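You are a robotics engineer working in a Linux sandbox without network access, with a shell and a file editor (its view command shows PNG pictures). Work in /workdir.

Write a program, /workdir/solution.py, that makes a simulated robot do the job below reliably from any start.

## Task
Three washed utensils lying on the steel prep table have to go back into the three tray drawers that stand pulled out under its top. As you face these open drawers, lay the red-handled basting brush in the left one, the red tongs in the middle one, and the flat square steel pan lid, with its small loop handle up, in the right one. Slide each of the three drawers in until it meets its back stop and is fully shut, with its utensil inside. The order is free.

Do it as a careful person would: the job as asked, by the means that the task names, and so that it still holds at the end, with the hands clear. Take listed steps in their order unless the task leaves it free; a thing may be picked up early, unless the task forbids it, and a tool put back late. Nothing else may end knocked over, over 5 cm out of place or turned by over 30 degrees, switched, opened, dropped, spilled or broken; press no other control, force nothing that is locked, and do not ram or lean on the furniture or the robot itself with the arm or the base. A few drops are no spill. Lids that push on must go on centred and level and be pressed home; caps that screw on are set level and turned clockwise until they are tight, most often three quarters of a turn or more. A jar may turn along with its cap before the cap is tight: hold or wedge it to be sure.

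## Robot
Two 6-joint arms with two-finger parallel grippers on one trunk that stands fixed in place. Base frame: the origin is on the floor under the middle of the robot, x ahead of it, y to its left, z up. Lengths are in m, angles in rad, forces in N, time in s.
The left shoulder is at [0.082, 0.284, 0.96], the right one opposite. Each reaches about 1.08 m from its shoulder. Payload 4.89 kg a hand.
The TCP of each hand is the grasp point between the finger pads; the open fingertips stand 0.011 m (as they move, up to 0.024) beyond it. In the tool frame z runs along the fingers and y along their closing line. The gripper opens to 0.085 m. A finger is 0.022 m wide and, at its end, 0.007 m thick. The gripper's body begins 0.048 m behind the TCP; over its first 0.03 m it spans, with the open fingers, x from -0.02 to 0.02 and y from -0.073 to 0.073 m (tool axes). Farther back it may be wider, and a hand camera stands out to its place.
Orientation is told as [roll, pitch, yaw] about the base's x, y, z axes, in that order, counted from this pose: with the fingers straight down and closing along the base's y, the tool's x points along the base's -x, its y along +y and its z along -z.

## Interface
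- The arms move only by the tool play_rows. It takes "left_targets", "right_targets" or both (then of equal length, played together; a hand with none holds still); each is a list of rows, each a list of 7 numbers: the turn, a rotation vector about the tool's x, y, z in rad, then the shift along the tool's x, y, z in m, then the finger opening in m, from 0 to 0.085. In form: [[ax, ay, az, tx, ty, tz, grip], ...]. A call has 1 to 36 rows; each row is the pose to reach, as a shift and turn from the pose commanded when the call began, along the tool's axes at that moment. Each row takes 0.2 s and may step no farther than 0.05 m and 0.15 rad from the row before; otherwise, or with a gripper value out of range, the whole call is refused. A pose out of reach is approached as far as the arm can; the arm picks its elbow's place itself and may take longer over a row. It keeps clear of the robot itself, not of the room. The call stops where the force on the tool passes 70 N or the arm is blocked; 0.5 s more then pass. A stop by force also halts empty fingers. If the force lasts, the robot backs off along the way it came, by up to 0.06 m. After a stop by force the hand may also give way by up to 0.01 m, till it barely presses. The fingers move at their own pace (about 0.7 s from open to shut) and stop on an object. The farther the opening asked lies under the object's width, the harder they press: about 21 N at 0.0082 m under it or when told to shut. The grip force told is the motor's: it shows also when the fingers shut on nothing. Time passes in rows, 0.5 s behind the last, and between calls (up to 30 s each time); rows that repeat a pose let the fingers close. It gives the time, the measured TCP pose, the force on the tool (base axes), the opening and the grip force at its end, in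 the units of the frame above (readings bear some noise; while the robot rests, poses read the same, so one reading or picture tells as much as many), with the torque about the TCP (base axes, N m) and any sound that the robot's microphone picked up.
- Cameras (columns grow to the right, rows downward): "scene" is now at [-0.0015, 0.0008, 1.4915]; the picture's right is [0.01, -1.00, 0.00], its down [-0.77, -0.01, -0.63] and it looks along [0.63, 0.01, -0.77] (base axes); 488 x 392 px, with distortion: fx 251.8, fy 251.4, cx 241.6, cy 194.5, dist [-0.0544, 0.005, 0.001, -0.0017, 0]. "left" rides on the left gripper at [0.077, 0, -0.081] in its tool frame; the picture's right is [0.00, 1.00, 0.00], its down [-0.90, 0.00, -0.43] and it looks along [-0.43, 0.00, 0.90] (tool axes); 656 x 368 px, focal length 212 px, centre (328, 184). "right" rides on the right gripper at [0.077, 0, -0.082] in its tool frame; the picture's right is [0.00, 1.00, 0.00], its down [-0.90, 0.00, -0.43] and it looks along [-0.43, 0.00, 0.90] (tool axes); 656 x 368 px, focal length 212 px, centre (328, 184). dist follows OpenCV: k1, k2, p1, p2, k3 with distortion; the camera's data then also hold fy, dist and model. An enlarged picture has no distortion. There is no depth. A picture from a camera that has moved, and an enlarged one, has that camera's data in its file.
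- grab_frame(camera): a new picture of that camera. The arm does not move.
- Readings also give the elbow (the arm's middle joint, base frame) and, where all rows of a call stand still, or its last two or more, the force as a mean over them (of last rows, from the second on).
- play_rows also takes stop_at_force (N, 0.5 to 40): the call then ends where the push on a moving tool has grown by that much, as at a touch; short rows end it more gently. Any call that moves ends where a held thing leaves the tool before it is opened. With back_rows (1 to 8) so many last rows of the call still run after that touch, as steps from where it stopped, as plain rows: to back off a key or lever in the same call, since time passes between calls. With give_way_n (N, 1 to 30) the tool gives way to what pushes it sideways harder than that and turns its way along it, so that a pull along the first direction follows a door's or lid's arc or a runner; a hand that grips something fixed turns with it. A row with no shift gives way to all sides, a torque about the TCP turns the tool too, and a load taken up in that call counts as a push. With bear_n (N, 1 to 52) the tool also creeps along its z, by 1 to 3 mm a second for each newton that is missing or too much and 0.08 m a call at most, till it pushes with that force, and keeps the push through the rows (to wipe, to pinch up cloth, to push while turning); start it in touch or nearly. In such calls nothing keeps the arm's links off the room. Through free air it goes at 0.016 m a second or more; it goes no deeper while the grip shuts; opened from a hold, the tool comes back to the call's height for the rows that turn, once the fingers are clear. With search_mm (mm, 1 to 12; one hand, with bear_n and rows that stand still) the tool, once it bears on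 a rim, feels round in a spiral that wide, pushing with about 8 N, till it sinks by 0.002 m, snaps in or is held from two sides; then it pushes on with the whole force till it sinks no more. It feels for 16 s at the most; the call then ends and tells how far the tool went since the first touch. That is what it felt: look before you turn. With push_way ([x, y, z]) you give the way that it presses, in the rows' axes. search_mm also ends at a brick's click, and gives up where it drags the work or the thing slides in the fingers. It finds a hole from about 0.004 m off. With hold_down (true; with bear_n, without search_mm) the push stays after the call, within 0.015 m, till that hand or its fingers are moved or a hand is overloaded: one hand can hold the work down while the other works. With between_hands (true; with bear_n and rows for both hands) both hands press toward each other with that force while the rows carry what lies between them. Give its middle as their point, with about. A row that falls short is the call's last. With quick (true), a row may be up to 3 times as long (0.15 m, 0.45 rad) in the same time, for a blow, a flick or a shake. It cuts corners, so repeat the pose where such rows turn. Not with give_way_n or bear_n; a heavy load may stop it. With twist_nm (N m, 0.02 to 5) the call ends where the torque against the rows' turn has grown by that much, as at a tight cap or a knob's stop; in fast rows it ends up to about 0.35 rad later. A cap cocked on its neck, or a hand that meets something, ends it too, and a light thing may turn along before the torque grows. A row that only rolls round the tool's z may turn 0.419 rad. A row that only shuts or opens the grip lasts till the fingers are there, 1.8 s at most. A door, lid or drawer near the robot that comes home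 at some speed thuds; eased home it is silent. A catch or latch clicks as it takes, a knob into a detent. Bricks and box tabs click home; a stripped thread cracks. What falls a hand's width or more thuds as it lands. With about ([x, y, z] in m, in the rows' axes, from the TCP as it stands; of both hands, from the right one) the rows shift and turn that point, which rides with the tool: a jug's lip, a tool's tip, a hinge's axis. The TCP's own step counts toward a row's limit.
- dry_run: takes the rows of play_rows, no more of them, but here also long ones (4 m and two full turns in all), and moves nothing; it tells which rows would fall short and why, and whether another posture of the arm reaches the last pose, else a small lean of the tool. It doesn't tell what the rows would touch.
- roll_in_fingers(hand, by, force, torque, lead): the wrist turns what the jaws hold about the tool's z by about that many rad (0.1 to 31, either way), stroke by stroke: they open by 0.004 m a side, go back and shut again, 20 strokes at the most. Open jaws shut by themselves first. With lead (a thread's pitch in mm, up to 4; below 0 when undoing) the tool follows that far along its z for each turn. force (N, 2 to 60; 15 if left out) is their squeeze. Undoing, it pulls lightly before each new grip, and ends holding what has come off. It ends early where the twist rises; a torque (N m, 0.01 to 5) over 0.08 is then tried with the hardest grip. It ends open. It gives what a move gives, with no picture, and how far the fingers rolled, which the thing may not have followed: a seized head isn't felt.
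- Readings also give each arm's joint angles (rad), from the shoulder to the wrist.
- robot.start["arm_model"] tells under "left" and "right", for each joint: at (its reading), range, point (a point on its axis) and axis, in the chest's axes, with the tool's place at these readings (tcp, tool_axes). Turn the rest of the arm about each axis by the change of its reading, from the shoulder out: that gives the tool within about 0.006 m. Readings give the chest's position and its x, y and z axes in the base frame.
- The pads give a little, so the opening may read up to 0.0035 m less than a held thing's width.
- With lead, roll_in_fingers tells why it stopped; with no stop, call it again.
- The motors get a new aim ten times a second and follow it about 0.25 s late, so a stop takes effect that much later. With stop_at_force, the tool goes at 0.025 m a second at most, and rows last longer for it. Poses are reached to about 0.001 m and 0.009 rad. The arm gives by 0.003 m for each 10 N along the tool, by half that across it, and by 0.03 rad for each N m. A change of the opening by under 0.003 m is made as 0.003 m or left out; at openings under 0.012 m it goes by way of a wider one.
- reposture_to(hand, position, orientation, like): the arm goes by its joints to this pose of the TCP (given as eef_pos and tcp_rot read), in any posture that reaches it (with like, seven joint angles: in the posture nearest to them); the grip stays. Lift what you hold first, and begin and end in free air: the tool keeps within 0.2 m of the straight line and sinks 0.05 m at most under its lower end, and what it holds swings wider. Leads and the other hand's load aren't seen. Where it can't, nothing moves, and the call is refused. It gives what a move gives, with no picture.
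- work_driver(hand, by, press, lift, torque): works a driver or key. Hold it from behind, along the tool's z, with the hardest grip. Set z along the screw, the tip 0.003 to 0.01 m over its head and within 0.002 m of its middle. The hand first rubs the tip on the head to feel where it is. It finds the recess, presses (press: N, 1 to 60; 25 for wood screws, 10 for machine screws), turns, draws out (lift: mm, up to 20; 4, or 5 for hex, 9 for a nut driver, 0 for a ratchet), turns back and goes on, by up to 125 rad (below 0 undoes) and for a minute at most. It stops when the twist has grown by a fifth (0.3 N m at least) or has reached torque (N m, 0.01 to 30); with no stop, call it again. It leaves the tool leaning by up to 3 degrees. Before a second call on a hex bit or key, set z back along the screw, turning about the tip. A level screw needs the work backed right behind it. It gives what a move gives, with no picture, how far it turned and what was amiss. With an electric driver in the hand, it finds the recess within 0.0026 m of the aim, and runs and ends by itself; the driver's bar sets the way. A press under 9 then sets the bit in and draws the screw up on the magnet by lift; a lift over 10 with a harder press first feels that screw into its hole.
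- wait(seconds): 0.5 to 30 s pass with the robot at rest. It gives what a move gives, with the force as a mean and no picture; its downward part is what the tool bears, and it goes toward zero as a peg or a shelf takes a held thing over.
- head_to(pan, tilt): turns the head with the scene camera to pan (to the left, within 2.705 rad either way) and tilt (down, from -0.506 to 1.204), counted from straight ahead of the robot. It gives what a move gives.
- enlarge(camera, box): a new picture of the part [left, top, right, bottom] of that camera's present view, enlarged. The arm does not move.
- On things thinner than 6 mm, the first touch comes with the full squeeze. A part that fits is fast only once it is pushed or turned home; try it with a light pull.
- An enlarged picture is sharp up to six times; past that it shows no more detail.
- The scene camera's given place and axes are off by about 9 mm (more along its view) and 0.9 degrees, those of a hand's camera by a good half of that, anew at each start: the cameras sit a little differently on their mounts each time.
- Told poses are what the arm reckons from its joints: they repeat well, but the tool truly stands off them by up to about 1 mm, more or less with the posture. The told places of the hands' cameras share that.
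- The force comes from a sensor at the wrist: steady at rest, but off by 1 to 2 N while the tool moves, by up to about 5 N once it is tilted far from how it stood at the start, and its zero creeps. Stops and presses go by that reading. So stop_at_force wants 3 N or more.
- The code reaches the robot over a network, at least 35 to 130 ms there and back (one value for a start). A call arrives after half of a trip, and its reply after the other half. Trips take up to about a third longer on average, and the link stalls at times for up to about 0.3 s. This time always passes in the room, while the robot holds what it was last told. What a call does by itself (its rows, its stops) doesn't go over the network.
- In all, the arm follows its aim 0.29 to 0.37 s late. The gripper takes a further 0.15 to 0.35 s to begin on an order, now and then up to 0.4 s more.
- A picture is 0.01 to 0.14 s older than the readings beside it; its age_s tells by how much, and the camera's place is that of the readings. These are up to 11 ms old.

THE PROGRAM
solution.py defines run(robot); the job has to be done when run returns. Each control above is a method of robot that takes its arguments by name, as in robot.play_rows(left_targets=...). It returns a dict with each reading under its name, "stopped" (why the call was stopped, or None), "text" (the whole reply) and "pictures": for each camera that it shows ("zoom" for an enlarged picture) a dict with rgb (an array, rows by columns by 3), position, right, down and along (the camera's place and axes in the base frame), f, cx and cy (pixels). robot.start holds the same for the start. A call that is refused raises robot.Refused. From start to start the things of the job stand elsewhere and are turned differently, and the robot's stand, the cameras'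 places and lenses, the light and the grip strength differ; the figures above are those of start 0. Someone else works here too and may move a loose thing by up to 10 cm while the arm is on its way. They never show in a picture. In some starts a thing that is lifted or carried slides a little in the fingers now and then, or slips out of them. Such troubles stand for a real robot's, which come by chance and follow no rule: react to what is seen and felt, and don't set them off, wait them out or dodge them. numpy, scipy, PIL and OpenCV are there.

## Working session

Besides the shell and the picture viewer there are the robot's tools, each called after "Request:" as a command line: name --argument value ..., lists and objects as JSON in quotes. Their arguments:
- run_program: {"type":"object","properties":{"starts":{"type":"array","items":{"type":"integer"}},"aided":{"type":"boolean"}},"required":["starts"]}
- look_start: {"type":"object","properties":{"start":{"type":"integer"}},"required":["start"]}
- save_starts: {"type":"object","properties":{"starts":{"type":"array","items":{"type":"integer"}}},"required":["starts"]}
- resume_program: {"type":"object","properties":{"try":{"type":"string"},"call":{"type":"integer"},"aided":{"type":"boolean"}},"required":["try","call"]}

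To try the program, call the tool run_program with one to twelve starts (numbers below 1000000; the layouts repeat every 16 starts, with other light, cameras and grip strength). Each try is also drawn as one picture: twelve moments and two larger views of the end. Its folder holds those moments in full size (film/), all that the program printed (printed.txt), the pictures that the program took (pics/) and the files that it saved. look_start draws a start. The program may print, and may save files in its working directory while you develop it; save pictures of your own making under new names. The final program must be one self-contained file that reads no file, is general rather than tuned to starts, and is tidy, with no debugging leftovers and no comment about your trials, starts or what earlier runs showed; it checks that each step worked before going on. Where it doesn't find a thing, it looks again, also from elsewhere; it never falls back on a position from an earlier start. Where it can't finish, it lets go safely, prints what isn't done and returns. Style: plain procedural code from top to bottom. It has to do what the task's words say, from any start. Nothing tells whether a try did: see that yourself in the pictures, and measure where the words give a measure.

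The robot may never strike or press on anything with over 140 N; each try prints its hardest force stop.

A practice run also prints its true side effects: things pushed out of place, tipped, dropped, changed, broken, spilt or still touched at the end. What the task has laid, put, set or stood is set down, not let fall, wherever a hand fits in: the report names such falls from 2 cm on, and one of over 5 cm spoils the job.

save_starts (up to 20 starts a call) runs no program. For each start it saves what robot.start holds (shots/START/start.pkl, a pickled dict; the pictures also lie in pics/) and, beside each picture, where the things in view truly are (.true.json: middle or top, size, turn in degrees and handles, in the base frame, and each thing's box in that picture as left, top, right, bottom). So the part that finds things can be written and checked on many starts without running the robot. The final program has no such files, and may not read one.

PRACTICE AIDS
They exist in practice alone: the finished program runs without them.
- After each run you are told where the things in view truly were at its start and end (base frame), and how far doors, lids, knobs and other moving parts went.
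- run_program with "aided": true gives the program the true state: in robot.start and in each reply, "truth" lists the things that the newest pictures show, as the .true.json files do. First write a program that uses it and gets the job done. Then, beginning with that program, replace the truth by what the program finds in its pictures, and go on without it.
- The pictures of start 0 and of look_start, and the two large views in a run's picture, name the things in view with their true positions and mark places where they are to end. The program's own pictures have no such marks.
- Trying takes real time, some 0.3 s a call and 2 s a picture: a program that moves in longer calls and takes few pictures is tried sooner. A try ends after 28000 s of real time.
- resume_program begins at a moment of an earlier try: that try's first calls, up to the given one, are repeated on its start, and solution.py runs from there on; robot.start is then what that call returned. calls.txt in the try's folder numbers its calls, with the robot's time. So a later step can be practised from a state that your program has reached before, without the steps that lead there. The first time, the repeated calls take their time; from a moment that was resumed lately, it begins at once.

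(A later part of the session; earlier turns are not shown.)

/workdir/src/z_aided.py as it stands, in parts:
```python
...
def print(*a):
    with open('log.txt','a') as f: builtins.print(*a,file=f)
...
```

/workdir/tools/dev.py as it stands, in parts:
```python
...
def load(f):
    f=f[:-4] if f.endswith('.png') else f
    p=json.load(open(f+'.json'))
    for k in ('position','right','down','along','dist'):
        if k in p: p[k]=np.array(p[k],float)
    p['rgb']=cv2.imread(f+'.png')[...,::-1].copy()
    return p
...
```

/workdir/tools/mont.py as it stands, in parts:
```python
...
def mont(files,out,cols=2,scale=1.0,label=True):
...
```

Request:
run_program --starts '[1,3,5,6,9,10,11,12,13]' --aided true

```text
start 1: the program ran to its end; ended at 250 s after 133 calls; force stops 0; side effects: none; picture: runs/006_start1/film.png
truly, at the start (base frame, m): basting brush middle [0.958, 0.382, 0.887], turned 162.0 degrees; tool drawer tray top [0.8, 0.435, 0.719], turned -90.0 degrees; tool drawer middle [0.704, 0.435, 0.753], slid to 0.3 (shut 0.0, open 0.368); tongs middle [0.985, 0.514, 0.895], turned 0.0 degrees; scoop drawer tray top [0.8, -0.022, 0.719], turned -90.0 degrees; scoop drawer middle [0.704, -0.022, 0.753], slid to 0.3 (shut 0.0, open 0.368); sixth-size pan lid middle [0.946, -0.574, 0.898], turned 24.0 degrees; lid drawer tray top [0.8, -0.479, 0.719], turned -90.0 degrees; lid drawer middle [0.704, -0.479, 0.753], slid to 0.3 (shut 0.0, open 0.368); spinner crank middle [0.885, -0.213, 1.114], turned to -0.0 degrees (shut 0.0, open 360.0); mug middle [0.93, 0.234, 0.926], turned -90.0 degrees; wet radish middle [0.888, 0.074, 0.893], turned -90.0 degrees; wet radish middle [0.887, 0.031, 0.893], turned -89.0 degrees; salad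 spinner middle [0.962, -0.17, 0.985], turned -90.0 degrees; wet radish middle [0.896, 0.0, 0.894], turned -83.0 degrees; whisk middle [0.8, 0.108, 0.746], turned 0.0 degrees
truly, at the end (base frame, m): tool drawer middle [1.004, 0.435, 0.753], slid to -0.0 (shut 0.0, open 0.368); scoop drawer middle [1.004, -0.022, 0.753], slid to -0.0 (shut 0.0, open 0.368); sixth-size pan lid middle [1.009, -0.478, 0.737], turned 90.0 degrees; lid drawer middle [1.004, -0.479, 0.753], slid to -0.0 (shut 0.0, open 0.368)
truly, parts that move: tool drawer slides from 0 (shut) to 368 (open) mm: 300 at the start, -0 to 300 on the way, -0 at the end; scoop drawer slides from 0 (shut) to 368 (open) mm: 300 at the start, -0 to 300 on the way, -0 at the end; lid drawer slides from 0 (shut) to 368 (open) mm: 300 at the start, -0 to 300 on the way, -0 at the end; spinner crank turns from 0 (shut) to 360 (open) degrees: -0 at the start, -0 to -0 on the way, -0 at the end; microwave power dial turns from 0 (shut) to 180 (open) degrees: 180 at the start, 180 to 180 on the way, 180 at the end; microwave timer dial turns from 0 (shut) to 300 (open) degrees: 0 at the start, 0 to 0 on the way, 0 at the end; microwave door turns from 0 (shut) to 100 (open) degrees: 0 at the start, 0 to 0 on the way, 0 at the end; spinner basket turns from 0 (shut) to 360 (open) degrees: -0 at the start, -0 to -0 on the way, -0 at the end

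start 3: the program ran to its end; ended at 255 s after 131 calls; force stops 0; side effects: none; picture: runs/006_start3/film.png
truly, at the start (base frame, m): basting brush middle [0.978, 0.368, 0.887], turned -21.0 degrees; tool drawer tray top [0.85, 0.386, 0.719], turned -90.0 degrees; tool drawer middle [0.754, 0.385, 0.753], slid to 0.3 (shut 0.0, open 0.368); tongs middle [1.043, 0.558, 0.895], turned -138.0 degrees; scoop drawer tray top [0.85, -0.071, 0.719], turned -90.0 degrees; scoop drawer middle [0.754, -0.072, 0.753], slid to 0.3 (shut 0.0, open 0.368); sixth-size pan lid middle [1.032, -0.463, 0.898], turned -66.0 degrees; lid drawer tray top [0.85, -0.528, 0.719], turned -90.0 degrees; lid drawer middle [0.754, -0.529, 0.753], slid to 0.3 (shut 0.0, open 0.368); spinner crank middle [0.935, -0.263, 1.114], turned to -0.0 degrees (shut 0.0, open 360.0)
truly, at the end (base frame, m): tool drawer middle [1.054, 0.385, 0.753], slid to -0.0 (shut 0.0, open 0.368); scoop drawer middle [1.054, -0.072, 0.753], slid to -0.0 (shut 0.0, open 0.368); sixth-size pan lid middle [1.062, -0.531, 0.737], turned -90.0 degrees; lid drawer middle [1.054, -0.529, 0.753], slid to -0.0 (shut 0.0, open 0.368)
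truly, parts that move: tool drawer slides from 0 (shut) to 368 (open) mm: 300 at the start, -0 to 300 on the way, -0 at the end; scoop drawer slides from 0 (shut) to 368 (open) mm: 300 at the start, -0 to 300 on the way, -0 at the end; lid drawer slides from 0 (shut) to 368 (open) mm: 300 at the start, 0 to 300 on the way, -0 at the end; spinner crank turns from 0 (shut) to 360 (open) degrees: -0 at the start, -0 to -0 on the way, -0 at the end; microwave power dial turns from 0 (shut) to 180 (open) degrees: 180 at the start, 180 to 180 on the way, 180 at the end; microwave timer dial turns from 0 (shut) to 300 (open) degrees: 0 at the start, 0 to 0 on the way, 0 at the end; microwave door turns from 0 (shut) to 100 (open) degrees: 0 at the start, 0 to 0 on the way, 0 at the end; microwave turntable turns from 0 (shut) to 90 (open) degrees: 0 at the start, 0 to 0 on the way, 0 at the end

start 5: the program ran to its end; ended at 262 s after 136 calls; force stops 0; side effects: none; picture: runs/006_start5/film.png
truly, at the start (base frame, m): basting brush middle [0.955, 0.338, 0.887], turned -5.0 degrees; tool drawer tray top [0.85, 0.385, 0.719], turned -90.0 degrees; tool drawer middle [0.754, 0.385, 0.753], slid to 0.3 (shut 0.0, open 0.368); tongs middle [1.035, 0.464, 0.895], turned 0.0 degrees; scoop drawer tray top [0.85, -0.072, 0.719], turned -90.0 degrees; scoop drawer middle [0.754, -0.072, 0.753], slid to 0.3 (shut 0.0, open 0.368); sixth-size pan lid middle [1.0, -0.528, 0.898], turned 52.0 degrees; lid drawer tray top [0.85, -0.529, 0.719], turned -90.0 degrees; lid drawer middle [0.754, -0.529, 0.753], slid to 0.3 (shut 0.0, open 0.368); spinner crank middle [0.935, -0.263, 1.114], turned to -0.0 degrees (shut 0.0, open 360.0)
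truly, at the end (base frame, m): tool drawer middle [1.054, 0.385, 0.753], slid to -0.0 (shut 0.0, open 0.368); scoop drawer middle [1.054, -0.072, 0.753], slid to -0.0 (shut 0.0, open 0.368); sixth-size pan lid middle [1.062, -0.528, 0.737], turned 90.0 degrees; lid drawer middle [1.054, -0.529, 0.753], slid to -0.0 (shut 0.0, open 0.368)
truly, parts that move: tool drawer slides from 0 (shut) to 368 (open) mm: 300 at the start, -0 to 300 on the way, -0 at the end; scoop drawer slides from 0 (shut) to 368 (open) mm: 300 at the start, -0 to 300 on the way, -0 at the end; lid drawer slides from 0 (shut) to 368 (open) mm: 300 at the start, -0 to 300 on the way, -0 at the end; spinner crank turns from 0 (shut) to 360 (open) degrees: -0 at the start, -0 to -0 on the way, -0 at the end; microwave timer dial turns from 0 (shut) to 300 (open) degrees: 0 at the start, 0 to 0 on the way, 0 at the end; microwave power dial turns from 0 (shut) to 180 (open) degrees: 180 at the start, 180 to 180 on the way, 180 at the end; microwave door turns from 0 (shut) to 100 (open) degrees: 0 at the start, 0 to 0 on the way, 0 at the end; spinner basket turns from 0 (shut) to 360 (open) degrees: -0 at the start, -0 to -0 on the way, -0 at the end

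start 6: the program ran to its end; ended at 251 s after 130 calls; force stops 0; side effects: none; picture: runs/006_start6/film.png
truly, at the start (base frame, m): basting brush middle [0.955, 0.489, 0.887], turned 0.0 degrees; tool drawer tray top [0.85, 0.485, 0.719], turned -90.0 degrees; tool drawer middle [0.754, 0.485, 0.753], slid to 0.3 (shut 0.0, open 0.368); tongs middle [1.051, 0.616, 0.895], turned -150.0 degrees; scoop drawer tray top [0.85, 0.028, 0.719], turned -90.0 degrees; scoop drawer middle [0.754, 0.028, 0.753], slid to 0.3 (shut 0.0, open 0.368); sixth-size pan lid middle [0.976, -0.534, 0.898], turned -108.0 degrees; lid drawer tray top [0.85, -0.429, 0.719], turned -90.0 degrees; lid drawer middle [0.754, -0.429, 0.753], slid to 0.3 (shut 0.0, open 0.368); spinner crank middle [0.935, -0.163, 1.114], turned to -0.0 degrees (shut 0.0, open 360.0)
truly, at the end (base frame, m): tool drawer middle [1.054, 0.485, 0.753], slid to -0.0 (shut 0.0, open 0.368); scoop drawer middle [1.054, 0.028, 0.753], slid to -0.0 (shut 0.0, open 0.368); sixth-size pan lid middle [1.062, -0.426, 0.737], turned -90.0 degrees; lid drawer middle [1.054, -0.429, 0.753], slid to -0.0 (shut 0.0, open 0.368)
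truly, parts that move: tool drawer slides from 0 (shut) to 368 (open) mm: 300 at the start, -0 to 300 on the way, -0 at the end; scoop drawer slides from 0 (shut) to 368 (open) mm: 300 at the start, -0 to 300 on the way, -0 at the end; lid drawer slides from 0 (shut) to 368 (open) mm: 300 at the start, -0 to 300 on the way, -0 at the end; spinner crank turns from 0 (shut) to 360 (open) degrees: -0 at the start, -0 to -0 on the way, -0 at the end; microwave timer dial turns from 0 (shut) to 300 (open) degrees: 0 at the start, 0 to 0 on the way, 0 at the end; microwave power dial turns from 0 (shut) to 180 (open) degrees: 180 at the start, 180 to 180 on the way, 180 at the end; microwave door turns from 0 (shut) to 100 (open) degrees: 0 at the start, 0 to 0 on the way, 0 at the end; microwave turntable turns from 0 (shut) to 90 (open) degrees: 0 at the start, 0 to 0 on the way, 0 at the end

start 9: the program ran to its end; ended at 251 s after 129 calls; force stops 0; side effects: none; picture: runs/006_start9/film.png
truly, at the start (base frame, m): basting brush middle [0.982, 0.335, 0.887], turned 158.0 degrees; tool drawer tray top [0.85, 0.385, 0.719], turned -90.0 degrees; tool drawer middle [0.754, 0.385, 0.753], slid to 0.3 (shut 0.0, open 0.368); tongs middle [0.974, 0.527, 0.895], turned -150.0 degrees; scoop drawer tray top [0.85, -0.072, 0.719], turned -90.0 degrees; scoop drawer middle [0.754, -0.072, 0.753], slid to 0.3 (shut 0.0, open 0.368); sixth-size pan lid middle [0.991, -0.64, 0.898], turned 106.0 degrees; lid drawer tray top [0.85, -0.529, 0.719], turned -90.0 degrees; lid drawer middle [0.754, -0.529, 0.753], slid to 0.3 (shut 0.0, open 0.368); spinner crank middle [0.935, -0.263, 1.114], turned to -0.0 degrees (shut 0.0, open 360.0)
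truly, at the end (base frame, m): tool drawer middle [1.054, 0.385, 0.753], slid to -0.0 (shut 0.0, open 0.368); scoop drawer middle [1.054, -0.072, 0.753], slid to -0.0 (shut 0.0, open 0.368); sixth-size pan lid middle [1.063, -0.529, 0.737], turned 89.0 degrees; lid drawer middle [1.054, -0.529, 0.753], slid to -0.0 (shut 0.0, open 0.368)
truly, parts that move: tool drawer slides from 0 (shut) to 368 (open) mm: 300 at the start, -0 to 300 on the way, -0 at the end; scoop drawer slides from 0 (shut) to 368 (open) mm: 300 at the start, -0 to 300 on the way, -0 at the end; lid drawer slides from 0 (shut) to 368 (open) mm: 300 at the start, -0 to 300 on the way, -0 at the end; spinner crank turns from 0 (shut) to 360 (open) degrees: -0 at the start, -0 to -0 on the way, -0 at the end; microwave power dial turns from 0 (shut) to 180 (open) degrees: 180 at the start, 180 to 180 on the way, 180 at the end; microwave timer dial turns from 0 (shut) to 300 (open) degrees: 0 at the start, 0 to 0 on the way, 0 at the end; microwave door turns from 0 (shut) to 100 (open) degrees: 0 at the start, 0 to 0 on the way, 0 at the end; spinner basket turns from 0 (shut) to 360 (open) degrees: -0 at the start, -0 to -0 on the way, -0 at the end

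start 10: the program ran to its end; ended at 262 s after 133 calls; force stops 0; side effects: none; picture: runs/006_start10/film.png
truly, at the start (base frame, m): basting brush middle [0.943, 0.403, 0.887], turned 165.0 degrees; tool drawer tray top [0.8, 0.435, 0.719], turned -90.0 degrees; tool drawer middle [0.704, 0.435, 0.753], slid to 0.3 (shut 0.0, open 0.368); tongs middle [0.958, 0.617, 0.895], turned 162.0 degrees; scoop drawer tray top [0.8, -0.022, 0.719], turned -90.0 degrees; scoop drawer middle [0.704, -0.022, 0.753], slid to 0.3 (shut 0.0, open 0.368); sixth-size pan lid middle [0.98, -0.616, 0.898], turned 27.0 degrees; lid drawer tray top [0.8, -0.479, 0.719], turned -90.0 degrees; lid drawer middle [0.704, -0.479, 0.753], slid to 0.3 (shut 0.0, open 0.368); spinner crank middle [0.885, -0.213, 1.114], turned to -0.0 degrees (shut 0.0, open 360.0); salad spinner middle [0.962, -0.17, 0.985], turned -90.0 degrees; spinner basket middle [0.97, -0.17, 0.936], turned to -0.0 degrees (shut 0.0, open 360.0); ladle middle [0.8, -0.142, 0.763], turned 0.0 degrees; wet radish middle [0.896, 0.0, 0.894], turned -83.0 degrees; wet radish middle [0.887, 0.031, 0.893], turned -89.0 degrees; turner middle [0.785, 0.485, 0.728], turned 0.0 degrees
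truly, at the end (base frame, m): tool drawer middle [1.004, 0.435, 0.753], slid to -0.0 (shut 0.0, open 0.368); scoop drawer middle [1.004, -0.022, 0.753], slid to -0.0 (shut 0.0, open 0.368); sixth-size pan lid middle [1.012, -0.478, 0.737], turned 90.0 degrees; lid drawer middle [1.004, -0.479, 0.753], slid to -0.0 (shut 0.0, open 0.368)
truly, parts that move: tool drawer slides from 0 (shut) to 368 (open) mm: 300 at the start, -0 to 300 on the way, -0 at the end; scoop drawer slides from 0 (shut) to 368 (open) mm: 300 at the start, -0 to 300 on the way, -0 at the end; lid drawer slides from 0 (shut) to 368 (open) mm: 300 at the start, -0 to 300 on the way, -0 at the end; spinner crank turns from 0 (shut) to 360 (open) degrees: -0 at the start, -0 to -0 on the way, -0 at the end; spinner basket turns from 0 (shut) to 360 (open) degrees: -0 at the start, -0 to -0 on the way, -0 at the end; microwave power dial turns from 0 (shut) to 180 (open) degrees: 180 at the start, 180 to 180 on the way, 180 at the end; microwave timer dial turns from 0 (shut) to 300 (open) degrees: 0 at the start, 0 to 0 on the way, 0 at the end; microwave door turns from 0 (shut) to 100 (open) degrees: 0 at the start, 0 to 0 on the way, 0 at the end

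start 11: the program ran to its end; ended at 257 s after 130 calls; force stops 0; side effects: none; picture: runs/006_start11/film.png
truly, at the start (base frame, m): basting brush middle [0.954, 0.33, 0.887], turned 6.0 degrees; tool drawer tray top [0.85, 0.385, 0.719], turned -90.0 degrees; tool drawer middle [0.754, 0.385, 0.753], slid to 0.3 (shut 0.0, open 0.368); tongs middle [1.0, 0.542, 0.895], turned -42.0 degrees; scoop drawer tray top [0.85, -0.072, 0.719], turned -90.0 degrees; scoop drawer middle [0.754, -0.072, 0.753], slid to 0.3 (shut 0.0, open 0.368); sixth-size pan lid middle [1.021, -0.47, 0.898], turned 96.0 degrees; lid drawer tray top [0.85, -0.529, 0.719], turned -90.0 degrees; lid drawer middle [0.754, -0.529, 0.753], slid to 0.3 (shut 0.0, open 0.368)
truly, at the end (base frame, m): tool drawer middle [1.054, 0.385, 0.753], slid to -0.0 (shut 0.0, open 0.368); scoop drawer middle [1.054, -0.072, 0.753], slid to -0.0 (shut 0.0, open 0.368); sixth-size pan lid middle [1.064, -0.591, 0.737], turned 89.0 degrees; lid drawer middle [1.054, -0.529, 0.753], slid to -0.0 (shut 0.0, open 0.368)
truly, parts that move: tool drawer slides from 0 (shut) to 368 (open) mm: 300 at the start, -0 to 300 on the way, -0 at the end; scoop drawer slides from 0 (shut) to 368 (open) mm: 300 at the start, -0 to 300 on the way, -0 at the end; lid drawer slides from 0 (shut) to 368 (open) mm: 300 at the start, -0 to 300 on the way, -0 at the end; spinner crank turns from 0 (shut) to 360 (open) degrees: -0 at the start, -0 to -0 on the way, -0 at the end; microwave power dial turns from 0 (shut) to 180 (open) degrees: 180 at the start, 180 to 180 on the way, 180 at the end; microwave timer dial turns from 0 (shut) to 300 (open) degrees: 0 at the start, 0 to 0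 on the way, 0 at the end; microwave door turns from 0 (shut) to 100 (open) degrees: 0 at the start, 0 to 0 on the way, 0 at the end; spinner basket turns from 0 (shut) to 360 (open) degrees: -0 at the start, -0 to -0 on the way, -0 at the end

start 12: the program ran to its end; ended at 258 s after 129 calls; force stops 0; side effects: none; picture: runs/006_start12/film.png
truly, at the start (base frame, m): basting brush middle [0.931, 0.458, 0.887], turned -9.0 degrees; tool drawer tray top [0.8, 0.536, 0.719], turned -90.0 degrees; tool drawer middle [0.704, 0.535, 0.753], slid to 0.3 (shut 0.0, open 0.368); tongs middle [1.011, 0.621, 0.895], turned -151.0 degrees; scoop drawer tray top [0.8, 0.079, 0.719], turned -90.0 degrees; scoop drawer middle [0.704, 0.078, 0.753], slid to 0.3 (shut 0.0, open 0.368); sixth-size pan lid middle [0.95, -0.324, 0.898], turned 82.0 degrees; lid drawer tray top [0.8, -0.378, 0.719], turned -90.0 degrees; lid drawer middle [0.704, -0.379, 0.753], slid to 0.3 (shut 0.0, open 0.368)
truly, at the end (base frame, m): tool drawer middle [1.004, 0.535, 0.753], slid to -0.0 (shut 0.0, open 0.368); scoop drawer middle [1.004, 0.078, 0.753], slid to -0.0 (shut 0.0, open 0.368); sixth-size pan lid middle [1.011, -0.439, 0.737], turned 90.0 degrees; lid drawer middle [1.004, -0.379, 0.753], slid to -0.0 (shut 0.0, open 0.368)
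truly, parts that move: tool drawer slides from 0 (shut) to 368 (open) mm: 300 at the start, -0 to 300 on the way, -0 at the end; scoop drawer slides from 0 (shut) to 368 (open) mm: 300 at the start, -0 to 300 on the way, -0 at the end; lid drawer slides from 0 (shut) to 368 (open) mm: 300 at the start, -0 to 300 on the way, -0 at the end; spinner crank turns from 0 (shut) to 360 (open) degrees: -0 at the start, -0 to -0 on the way, -0 at the end; microwave power dial turns from 0 (shut) to 180 (open) degrees: 180 at the start, 180 to 180 on the way, 180 at the end; microwave timer dial turns from 0 (shut) to 300 (open) degrees: 0 at the start, 0 to 0 on the way, 0 at the end; microwave door turns from 0 (shut) to 100 (open) degrees: 0 at the start, 0 to 0 on the way, -0 at the end; microwave turntable turns from 0 (shut) to 90 (open) degrees: 0 at the start, 0 to 0 on the way, 0 at the end

start 13: the program ran to its end; ended at 243 s after 133 calls; force stops 0; side effects: none; picture: runs/006_start13/film.png
truly, at the start (base frame, m): basting brush middle [0.808, 0.498, 0.887], turned 11.0 degrees; tool drawer tray top [0.7, 0.536, 0.719], turned -90.0 degrees; tool drawer middle [0.604, 0.535, 0.753], slid to 0.3 (shut 0.0, open 0.368); tongs middle [0.885, 0.615, 0.895], turned 0.0 degrees; scoop drawer tray top [0.7, 0.079, 0.719], turned -90.0 degrees; scoop drawer middle [0.604, 0.078, 0.753], slid to 0.3 (shut 0.0, open 0.368); sixth-size pan lid middle [0.837, -0.491, 0.898], turned -10.0 degrees; lid drawer tray top [0.7, -0.378, 0.719], turned -90.0 degrees; lid drawer middle [0.604, -0.379, 0.753], slid to 0.3 (shut 0.0, open 0.368); mug middle [0.83, 0.334, 0.926], turned -90.0 degrees; microwave power dial middle [1.01, 0.417, 1.074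], turned to 180.0 degrees (shut 0.0, open 180.0); scraper middle [0.69, 0.386, 0.729], turned 0.0 degrees; wet radish middle [0.788, 0.174, 0.893], turned -90.0 degrees; microwave timer dial middle [1.01, 0.417, 0.977], turned to 0.0 degrees (shut 0.0, open 300.0); turner middle [0.685, 0.586, 0.728], turned 0.0 degrees; wet radish middle [0.787, 0.131, 0.893], turned -89.0 degrees
truly, at the end (base frame, m): tool drawer middle [0.904, 0.535, 0.753], slid to -0.0 (shut 0.0, open 0.368); scoop drawer middle [0.904, 0.078, 0.753], slid to -0.0 (shut 0.0, open 0.368); sixth-size pan lid middle [0.93, -0.438, 0.737], turned 0.0 degrees; lid drawer middle [0.904, -0.379, 0.753], slid to -0.0 (shut 0.0, open 0.368)
truly, parts that move: tool drawer slides from 0 (shut) to 368 (open) mm: 300 at the start, -0 to 300 on the way, -0 at the end; scoop drawer slides from 0 (shut) to 368 (open) mm: 300 at the start, -0 to 300 on the way, -0 at the end; lid drawer slides from 0 (shut) to 368 (open) mm: 300 at the start, -0 to 300 on the way, -0 at the end; microwave power dial turns from 0 (shut) to 180 (open) degrees: 180 at the start, 180 to 180 on the way, 180 at the end; microwave timer dial turns from 0 (shut) to 300 (open) degrees: 0 at the start, 0 to 0 on the way, 0 at the end; spinner crank turns from 0 (shut) to 360 (open) degrees: -0 at the start, -0 to -0 on the way, -0 at the end; microwave door turns from 0 (shut) to 100 (open) degrees: 0 at the start, 0 to 0 on the way, 0 at the end; microwave turntable turns from 0 (shut) to 90 (open) degrees: 0 at the start, 0 to 0 on the way, 0 at the end
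```

```bash
cd /workdir; grep -l -E "MOVED|LOST" runs/00[456]*/log.txt; grep -E "MOVED|LOST" runs/00[456]*/log.txt | cut -c1-250; echo; cat runs/006_start1/log.txt | grep -v creep | cut -c1-200 | head -70
```

```text
runs/005_start4/log.txt
runs/005_start7/log.txt
runs/006_start13/log.txt
runs/006_start5/log.txt
runs/005_start4/log.txt:LOST? low a turn about the tool's z of: [3.316, -2.618]
runs/005_start7/log.txt:MOVED at near [0.145 0.398 0.88  3.072] [0.134 0.451 0.88  3.037]
runs/005_start7/log.txt:MOVED at pre [0.134 0.451 0.88  3.037] [0.133 0.459 0.88  3.037]
runs/006_start13/log.txt:MOVED at near [ 0.107 -0.57   0.88  -0.175] [ 0.207 -0.573  0.88  -0.192]
runs/006_start5/log.txt:MOVED at near [ 0.075  0.41   0.88  -0.087] [ 0.164  0.436  0.88  -0.087]

 10.2 survey         [-0.146 0.457 1.160|   0   0  -0] w0.0853 f0 [0.1 0.3 0.3] True  
 13.6 survey         [-0.146 -0.458 1.161|   0   0   0] w0.0853 f0 [ 0.  -0.1 -0.2] True  
== brush [0.128 0.404 0.88  2.827]
 17.7 pre            [0.111 0.411 1.027| -18   0   5] w0.0853 f0 [ 0.5 -0.1 -0.5] True  
 20.3 near           [0.120 0.405 0.947| -18  -0   5] w0.0425 f0 [ 0.8  0.1 -0.4] True  
 22.8 down           [0.121 0.406 0.907| -18   0   5] w0.0425 f0 [ 0.4  0.3 -0.1] True  
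 24.6 shut           [0.121 0.406 0.907| -18   0   5] w0.0180 f33 [0.2 0.5 0. ] None  
 25.9 lift           [0.122 0.406 0.927| -18   0   5] w0.0180 f33 [ 0.5  0.1 -1.6] True  
[0.129 0.404 0.899 2.845] {'brush': 0, 'tongs': 0, 'lid': 0}
 33.8 over           [-0.136 0.398 0.917|  40  -0   5] w0.0180 f33 [ 0.5  0.4 -1.1] True  
[-0.129  0.403  0.889 -2.443] {'brush': 0, 'tongs': 0, 'lid': 0}
 39.7 gate           [-0.135 0.397 0.788|  40  -0   5] w0.0180 f33 [ 0.2  0.4 -0.8] True  
 42.3 above          [-0.100 0.398 0.787|   0   0   5] w0.0180 f32 [ 0.2  0.3 -1.1] True  
[-0.092  0.398  0.76  -3.142] {'brush': 0, 'tongs': 0, 'lid': 0}
 45.4 set -0.0001    [-0.099 0.398 0.746|   0   0   5] w0.0180 f33 [-4.4 -0.4 11.3] False stopped in row 12 (left hand): the force on the tool changed by as much as was asked; the commanded pose now l
[-0.091  0.397  0.719 -3.142] {'brush': 0, 'tongs': 0, 'lid': 0}
 47.1 open           [-0.099 0.398 0.746|   0   0   5] w0.0425 f0 [0.4 0.3 0.1] None  
 50.6 out            [-0.135 0.397 0.916|  40  -0   5] w0.0425 f0 [0.5 0.5 0. ] True  
 52.5 check          [-0.094 0.397 0.991|   0  -0  -0] w0.0853 f0 [-0.2 -0.1 -0.6] True  
IN [-0.091  0.397  0.719 -3.142] {'brush': 0, 'tongs': 0, 'lid': 0}
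== tongs [0.135 0.522 0.88  0.   ]
 56.8 pre            [0.111 0.522 1.028|   0  -0  10] w0.0853 f0 [0.8 0.  0.3] True  
 58.5 near           [0.126 0.522 0.948|   0   0  10] w0.0643 f0 [0.4 0.6 0. ] True  
 60.8 down           [0.132 0.522 0.909|   0  -0  10] w0.0643 f0 [ 1.2  0.2 -0.1] True  
 63.4 shut           [0.132 0.522 0.908|   0  -0  10] w0.0122 f32 [ 0.2  0.1 -0.2] None  
 64.7 lift           [0.132 0.522 0.929|  -0  -0  10] w0.0122 f33 [ 0.8  0.1 -1.6] True  
[ 0.133  0.508  0.9   -0.14 ] {'brush': 0, 'tongs': 0, 'lid': 0}
 78.1 over           [-0.165 0.060 0.919| -60  -0  10] w0.0122 f33 [ 0.8  0.2 -2. ] True  
[-0.176  0.052  0.891 -1.169] {'brush': 0, 'tongs': 0, 'lid': 0}
 84.4 gate           [-0.164 0.060 0.781| -60   0  10] w0.0122 f33 [ 1.1  0.  -2. ] True  
 88.0 above          [-0.080 0.020 0.780|  -0   0  10] w0.0122 f33 [ 0.4  0.4 -1.9] True  
[-0.079  0.006  0.752 -0.122] {'brush': 0, 'tongs': 0, 'lid': 0}
 90.9 set -0.0008    [-0.080 0.020 0.747|   0   0  10] w0.0122 f33 [ 0.1 -0.1  1.2] False stopped in row 10 (left hand): the force on the tool changed by as much as was asked; the commanded pose now l
[-0.079  0.006  0.719 -0.122] {'brush': 0, 'tongs': 0, 'lid': 0}
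 93.2 open           [-0.080 0.020 0.747|   0   0  10] w0.0643 f0 [0.5 0.2 0. ] None  
 97.3 out            [-0.165 0.060 0.919| -60   0  10] w0.0643 f0 [ 1.  -0.2 -0.9] True  
 99.7 check          [-0.074 0.019 0.990|   0   0  -0] w0.0853 f0 [-0.2  0.  -0.2] True  
IN [-0.077  0.02   0.719  0.   ] {'brush': 0, 'tongs': 0, 'lid': 0}
== lid [ 0.116 -0.552  0.88   0.419]
106.9 pre            [0.096 -0.561 1.037|  24   0  10] w0.0853 f0 [ 0.5  1.5 -0.2] True  
109.5 near           [0.108 -0.554 0.958|  24   0  10] w0.0360 f0 [0.5 0.  0.1] True  
111.8 down           [0.115 -0.553 0.919|  24   0  10] w0.0360 f0 [0.  0.1 0.3] True  
113.6 shut           [0.115 -0.553 0.919|  24   0  10] w0.0075 f33 [1.  0.  0.1] None  
114.9 lift           [0.115 -0.554 0.938|  24   0  10] w0.0075 f32 [ 0.5  0.7 -1.7] True  
[ 0.116 -0.554  0.899  0.419] {'brush': 0, 'tongs': 0, 'lid': 0}
124.5 over           [-0.120 -0.458 0.929|  90   0  10] w0.0075 f33 [ 1.   0.4 -1.4] True  
[-0.121 -0.457  0.889  1.571] {'brush': 0, 'tongs': 0, 'lid': 0}
130.3 gate           [-0.120 -0.457 0.802|  90   0  10] w0.0075 f33 [ 1.   0.4 -1.4] True  
131.2 above          [-0.120 -0.457 0.802|  90  -0  10] w0.0075 f33 [ 0.4  0.4 -1.8] True  
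[-0.12  -0.456  0.762  1.571] {'brush': 0, 'tongs': 0, 'lid': 0}
134.6 set 0.0000     [-0.120 -0.457 0.758|  90   0  10] w0.0075 f32 [-0.1  0.5  0.6] False stopped in row 13 (right hand): the force on the tool changed by as much as was asked; the commanded pose now
[-0.12  -0.456  0.719  1.571] {'brush': 0, 'tongs': 0, 'lid': 0}
136.3 open           [-0.121 -0.457 0.758|  90   0  10] w0.0364 f0 [0.5 0.4 0.3] None  
139.6 out            [-0.120 -0.457 0.929|  90   0  10] w0.0367 f0 [ 0.9  0.7 -0.1] True  
143.1 check          [-0.115 -0.457 0.990|   0   0   0] w0.0853 f0 [ 1.1  0.5 -0.2] True  
IN [-0.121 -0.456  0.719  1.571] {'brush': 0, 'tongs': 0, 'lid': 0}
150.9 pre push right [-0.319 -0.497 0.891|   0   0  30] w0.0000 f26 [0.2 0.7 0.2] True  
152.8 front          [-0.317 -0.497 0.810|   0   0  30] w0.0000 f27 [0.6 0.4 0.3] True  
155.8 push           [-0.240 -0.497 0.808|  -0   0  37] w0.0000 f23 [-11.1   0.    2.7] True  
159.7 push           [-0.128 -0.497 0.801|  -0  -0  54] w0.0000 f24 [-10.7  -1.1   0.4] True  
163.5 push           [-0.017 -0.497 0.798|   0   0  60] w0.0000 f24 [-11.3  -1.6   1.1] True  
175.7 back           [-0.075 -0.495 0.798|   1   0  60] w0.0000 f27 [-0.5  0.3  1. ] True  
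184.4 pre push left  [-0.314 0.457 0.896|   0  -0  15] w0.0000 f27 [0.6 0.7 0. ] True  
186.3 front          [-0.312 0.457 0.815|   0  -0  15] w0.0000 f26 [0.6 0.6 0. ] True  
189.3 push           [-0.239 0.457 0.812|   0   0  25] w0.0000 f23 [-15.5   1.8   1.3] True  
193.2 push           [-0.127 0.457 0.802|   0   0  51] w0.0000 f23 [-14.8   4.9  -0.9] True  
197.0 push           [-0.018 0.457 0.798|   0  -0  60] w0.0000 f23 [-14.2   8.5  -1.2] True  
209.2 back           [-0.073 0.456 0.799|  -0  -0  61] w0.0000 f27 [ 2.   3.5 -1.1] True  
220.2 pre push middle [-0.319 0.000 0.887|  -0   0  45] w0.0000 f26 [0.4 0.4 0.9] True  
222.1 front          [-0.321 -0.001 0.804|   0  -0  45] w0.0000 f27 [0.3 0.7 0.9] True  
```

```bash
cd /workdir; ls runs; grep -E -B2 -A8 "MOVED" runs/006_start13/log.txt runs/006_start5/log.txt | cut -c1-190; python3 - <<'E'
import pickle
d=pickle.load(open('runs/006_start1/data.pkl','rb'))
print([x['tag'] for x in d])
for x in d[:5]:
    p=x['pic'];print(x['tag'],{k:(v if k!='rgb' else v.shape) for k,v in p.items()})
E
```

```text
002_start13
003_start13
004_start0
005_start14
005_start15
005_start2
005_start4
005_start7
005_start8
006_start1
006_start10
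006_start11
006_start12
006_start13
006_start3
006_start5
006_start6
006_start9
runs/006_start13/log.txt-102.2 pre            [0.107 -0.569 1.039| -10   0  -0] w0.0852 f0 [ 0.1 -0.2 -0.5] True  
runs/006_start13/log.txt-104.4 near           [0.108 -0.571 0.960| -10  -0   0] w0.0357 f0 [ 0.3  0.7 -0.2] True  
runs/006_start13/log.txt:MOVED at near [ 0.107 -0.57   0.88  -0.175] [ 0.207 -0.573  0.88  -0.192]
runs/006_start13/log.txt-108.3 pre            [0.196 -0.571 1.038| -11  -0   5] w0.0852 f0 [-0.8 -0.2 -1. ] True  
runs/006_start13/log.txt-110.0 near           [0.202 -0.572 0.959| -11   0   5] w0.0363 f0 [-0.7  0.5 -0.6] True  
runs/006_start13/log.txt-112.6 down           [0.207 -0.573 0.919| -11   0   5] w0.0363 f0 [-0.7  0.1 -0.5] True  
runs/006_start13/log.txt-114.5 shut           [0.207 -0.573 0.918| -11   0   5] w0.0075 f28 [-1.6 -0.2  1.4] None  
runs/006_start13/log.txt-115.8 lift           [0.206 -0.573 0.940| -11   0   5] w0.0075 f28 [-0.1 -0.2 -1.9] True  
runs/006_start13/log.txt-[ 0.206 -0.573  0.901 -0.192] {'brush': 0, 'tongs': 0, 'lid': 0}
runs/006_start13/log.txt-120.0 over           [-0.120 -0.517 0.928|   0  -0   5] w0.0075 f28 [-0.4 -0.4 -2.7] True  
runs/006_start13/log.txt-[-0.12  -0.517  0.889  0.   ] {'brush': 0, 'tongs': 0, 'lid': 0}
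--
runs/006_start5/log.txt- 16.8 pre            [0.055 0.412 1.026|  -5   0  10] w0.0853 f0 [-0.3  0.7  0.1] True  
runs/006_start5/log.txt- 19.0 near           [0.070 0.411 0.947|  -5   0  10] w0.0420 f0 [-0.6  0.2  0.7] True  
runs/006_start5/log.txt:MOVED at near [ 0.075  0.41   0.88  -0.087] [ 0.164  0.436  0.88  -0.087]
runs/006_start5/log.txt- 23.6 pre            [0.108 0.441 1.019|  -5   0  25] w0.0853 f0 [-1.  -0.1 -0.2] True  
runs/006_start5/log.txt- 25.4 near           [0.142 0.438 0.945|  -5   0  25] w0.0420 f0 [-1.1  0.5  0. ] True  
runs/006_start5/log.txt- 27.8 down           [0.158 0.437 0.909|  -5   0  25] w0.0420 f0 [-0.9  0.1  0.4] True  
runs/006_start5/log.txt- 30.6 shut           [0.158 0.436 0.909|  -5   0  25] w0.0181 f24 [-1.1  0.8  1.6] None  
runs/006_start5/log.txt- 32.0 lift           [0.159 0.437 0.928|  -5   0  25] w0.0181 f24 [-1.1  0.  -1.2] True  
runs/006_start5/log.txt-[ 0.165  0.436  0.899 -0.087] {'brush': 0, 'tongs': 0, 'lid': 0}
runs/006_start5/log.txt- 39.2 over           [-0.134 0.457 0.918| -50   0  17] w0.0181 f23 [-0.2 -0.1 -1.2] True  
runs/006_start5/log.txt-[-0.133  0.455  0.866 -0.873] {'brush': 10, 'tongs': 0, 'lid': 0}
['scene', 'zoomL', 'zoomR', 'survey', 'survey', 'pre_brush', 'near_brush', 'lift_brush', 'over_brush', 'above_brush', 'set_brush', 'check_brush', 'pre_tongs', 'near_tongs', 'lift_tongs', 'over_tongs', 'above_tongs', 'set_tongs', 'check_tongs', 'pre_lid', 'near_lid', 'lift_lid', 'over_lid', 'above_lid', 'set_lid', 'check_lid', 'scene_in', 'shut_right', 'shut_left', 'shut_middle', 'scene_end']
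scene {'position': array([7.800e-03, 2.000e-04, 1.506e+00]), 'right': array([ 0.0012, -1.    ,  0.    ]), 'down': array([-0.6597, -0.0008, -0.7515]), 'along': array([ 0.7515,  0.0009, -0.6597]), 'f': 236.8, 'cx': 241.6, 'cy': 194.5, 'fy': 236.4, 'dist': array([-0.0544,  0.005 ,  0.001 , -0.0017,  0.    ]), 'model': 'radial', 'age_s': 0.116, 'rgb': (392, 488, 3)}
zoomL {'position': array([7.800e-03, 2.000e-04, 1.506e+00]), 'right': array([ 0.0012, -1.    ,  0.    ]), 'down': array([-0.6597, -0.0008, -0.7516]), 'along': array([ 0.7516,  0.0009, -0.6597]), 'f': 773.8, 'cx': 627.2, 'cy': 309.1, 'age_s': 0.099, 'rgb': (392, 488, 3)}
zoomR {'position': array([7.800e-03, 2.000e-04, 1.506e+00]), 'right': array([ 0.0012, -1.    ,  0.    ]), 'down': array([-0.6596, -0.0008, -0.7516]), 'along': array([ 0.7516,  0.0009, -0.6596]), 'f': 777.6, 'cx': -166.2, 'cy': 320.5, 'age_s': 0.106, 'rgb': (392, 488, 3)}
survey {'position': array([0.6082, 0.4351, 1.24  ]), 'right': array([-4.e-04,  1.e+00,  9.e-04]), 'down': array([ 0.9032, -0.    ,  0.4293]), 'along': array([ 0.4293,  0.001 , -0.9032]), 'f': 211.6, 'cx': 328.0, 'cy': 184.0, 'age_s': 0.111, 'rgb': (368, 656, 3)}
survey {'position': array([ 0.607 , -0.4803,  1.2421]), 'right': array([-0.0028,  1.    ,  0.0024]), 'down': array([0.9019, 0.0015, 0.4319]), 'along': array([ 0.4319,  0.0034, -0.9019]), 'f': 211.6, 'cx': 328.0, 'cy': 184.0, 'age_s': 0.114, 'rgb': (368, 656, 3)}
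```

```bash
cd /workdir; cat > tools/data.py <<'E'
import pickle,glob,numpy as np
def runs(pat='00[456]*'):
    out={}
    for f in sorted(glob.glob(f'/workdir/runs/{pat}/data.pkl')):
        out[f.split('/')[-2]]=pickle.load(open(f,'rb'))
    return out
def bgr(x): return x['pic']['rgb'][...,::-1].copy()
E
cd tools; python3 - <<'E'
from data import *;from mont import mont
R=runs()
print(list(R))
d=R['006_start1']
mont([bgr(x) for x in d if x['tag'] in('scene','zoomL','zoomR','survey','scene_in')],'../views/m1.png',3,1.0)
mont([bgr(x) for x in d if x['tag'].split('_')[0] in('pre','near','lift','check')],'../views/m2.png',4,0.75)
E
```

```text
['004_start0', '005_start14', '005_start15', '005_start2', '005_start4', '005_start7', '005_start8', '006_start1', '006_start10', '006_start11', '006_start12', '006_start13', '006_start3', '006_start5', '006_start6', '006_start9']
```

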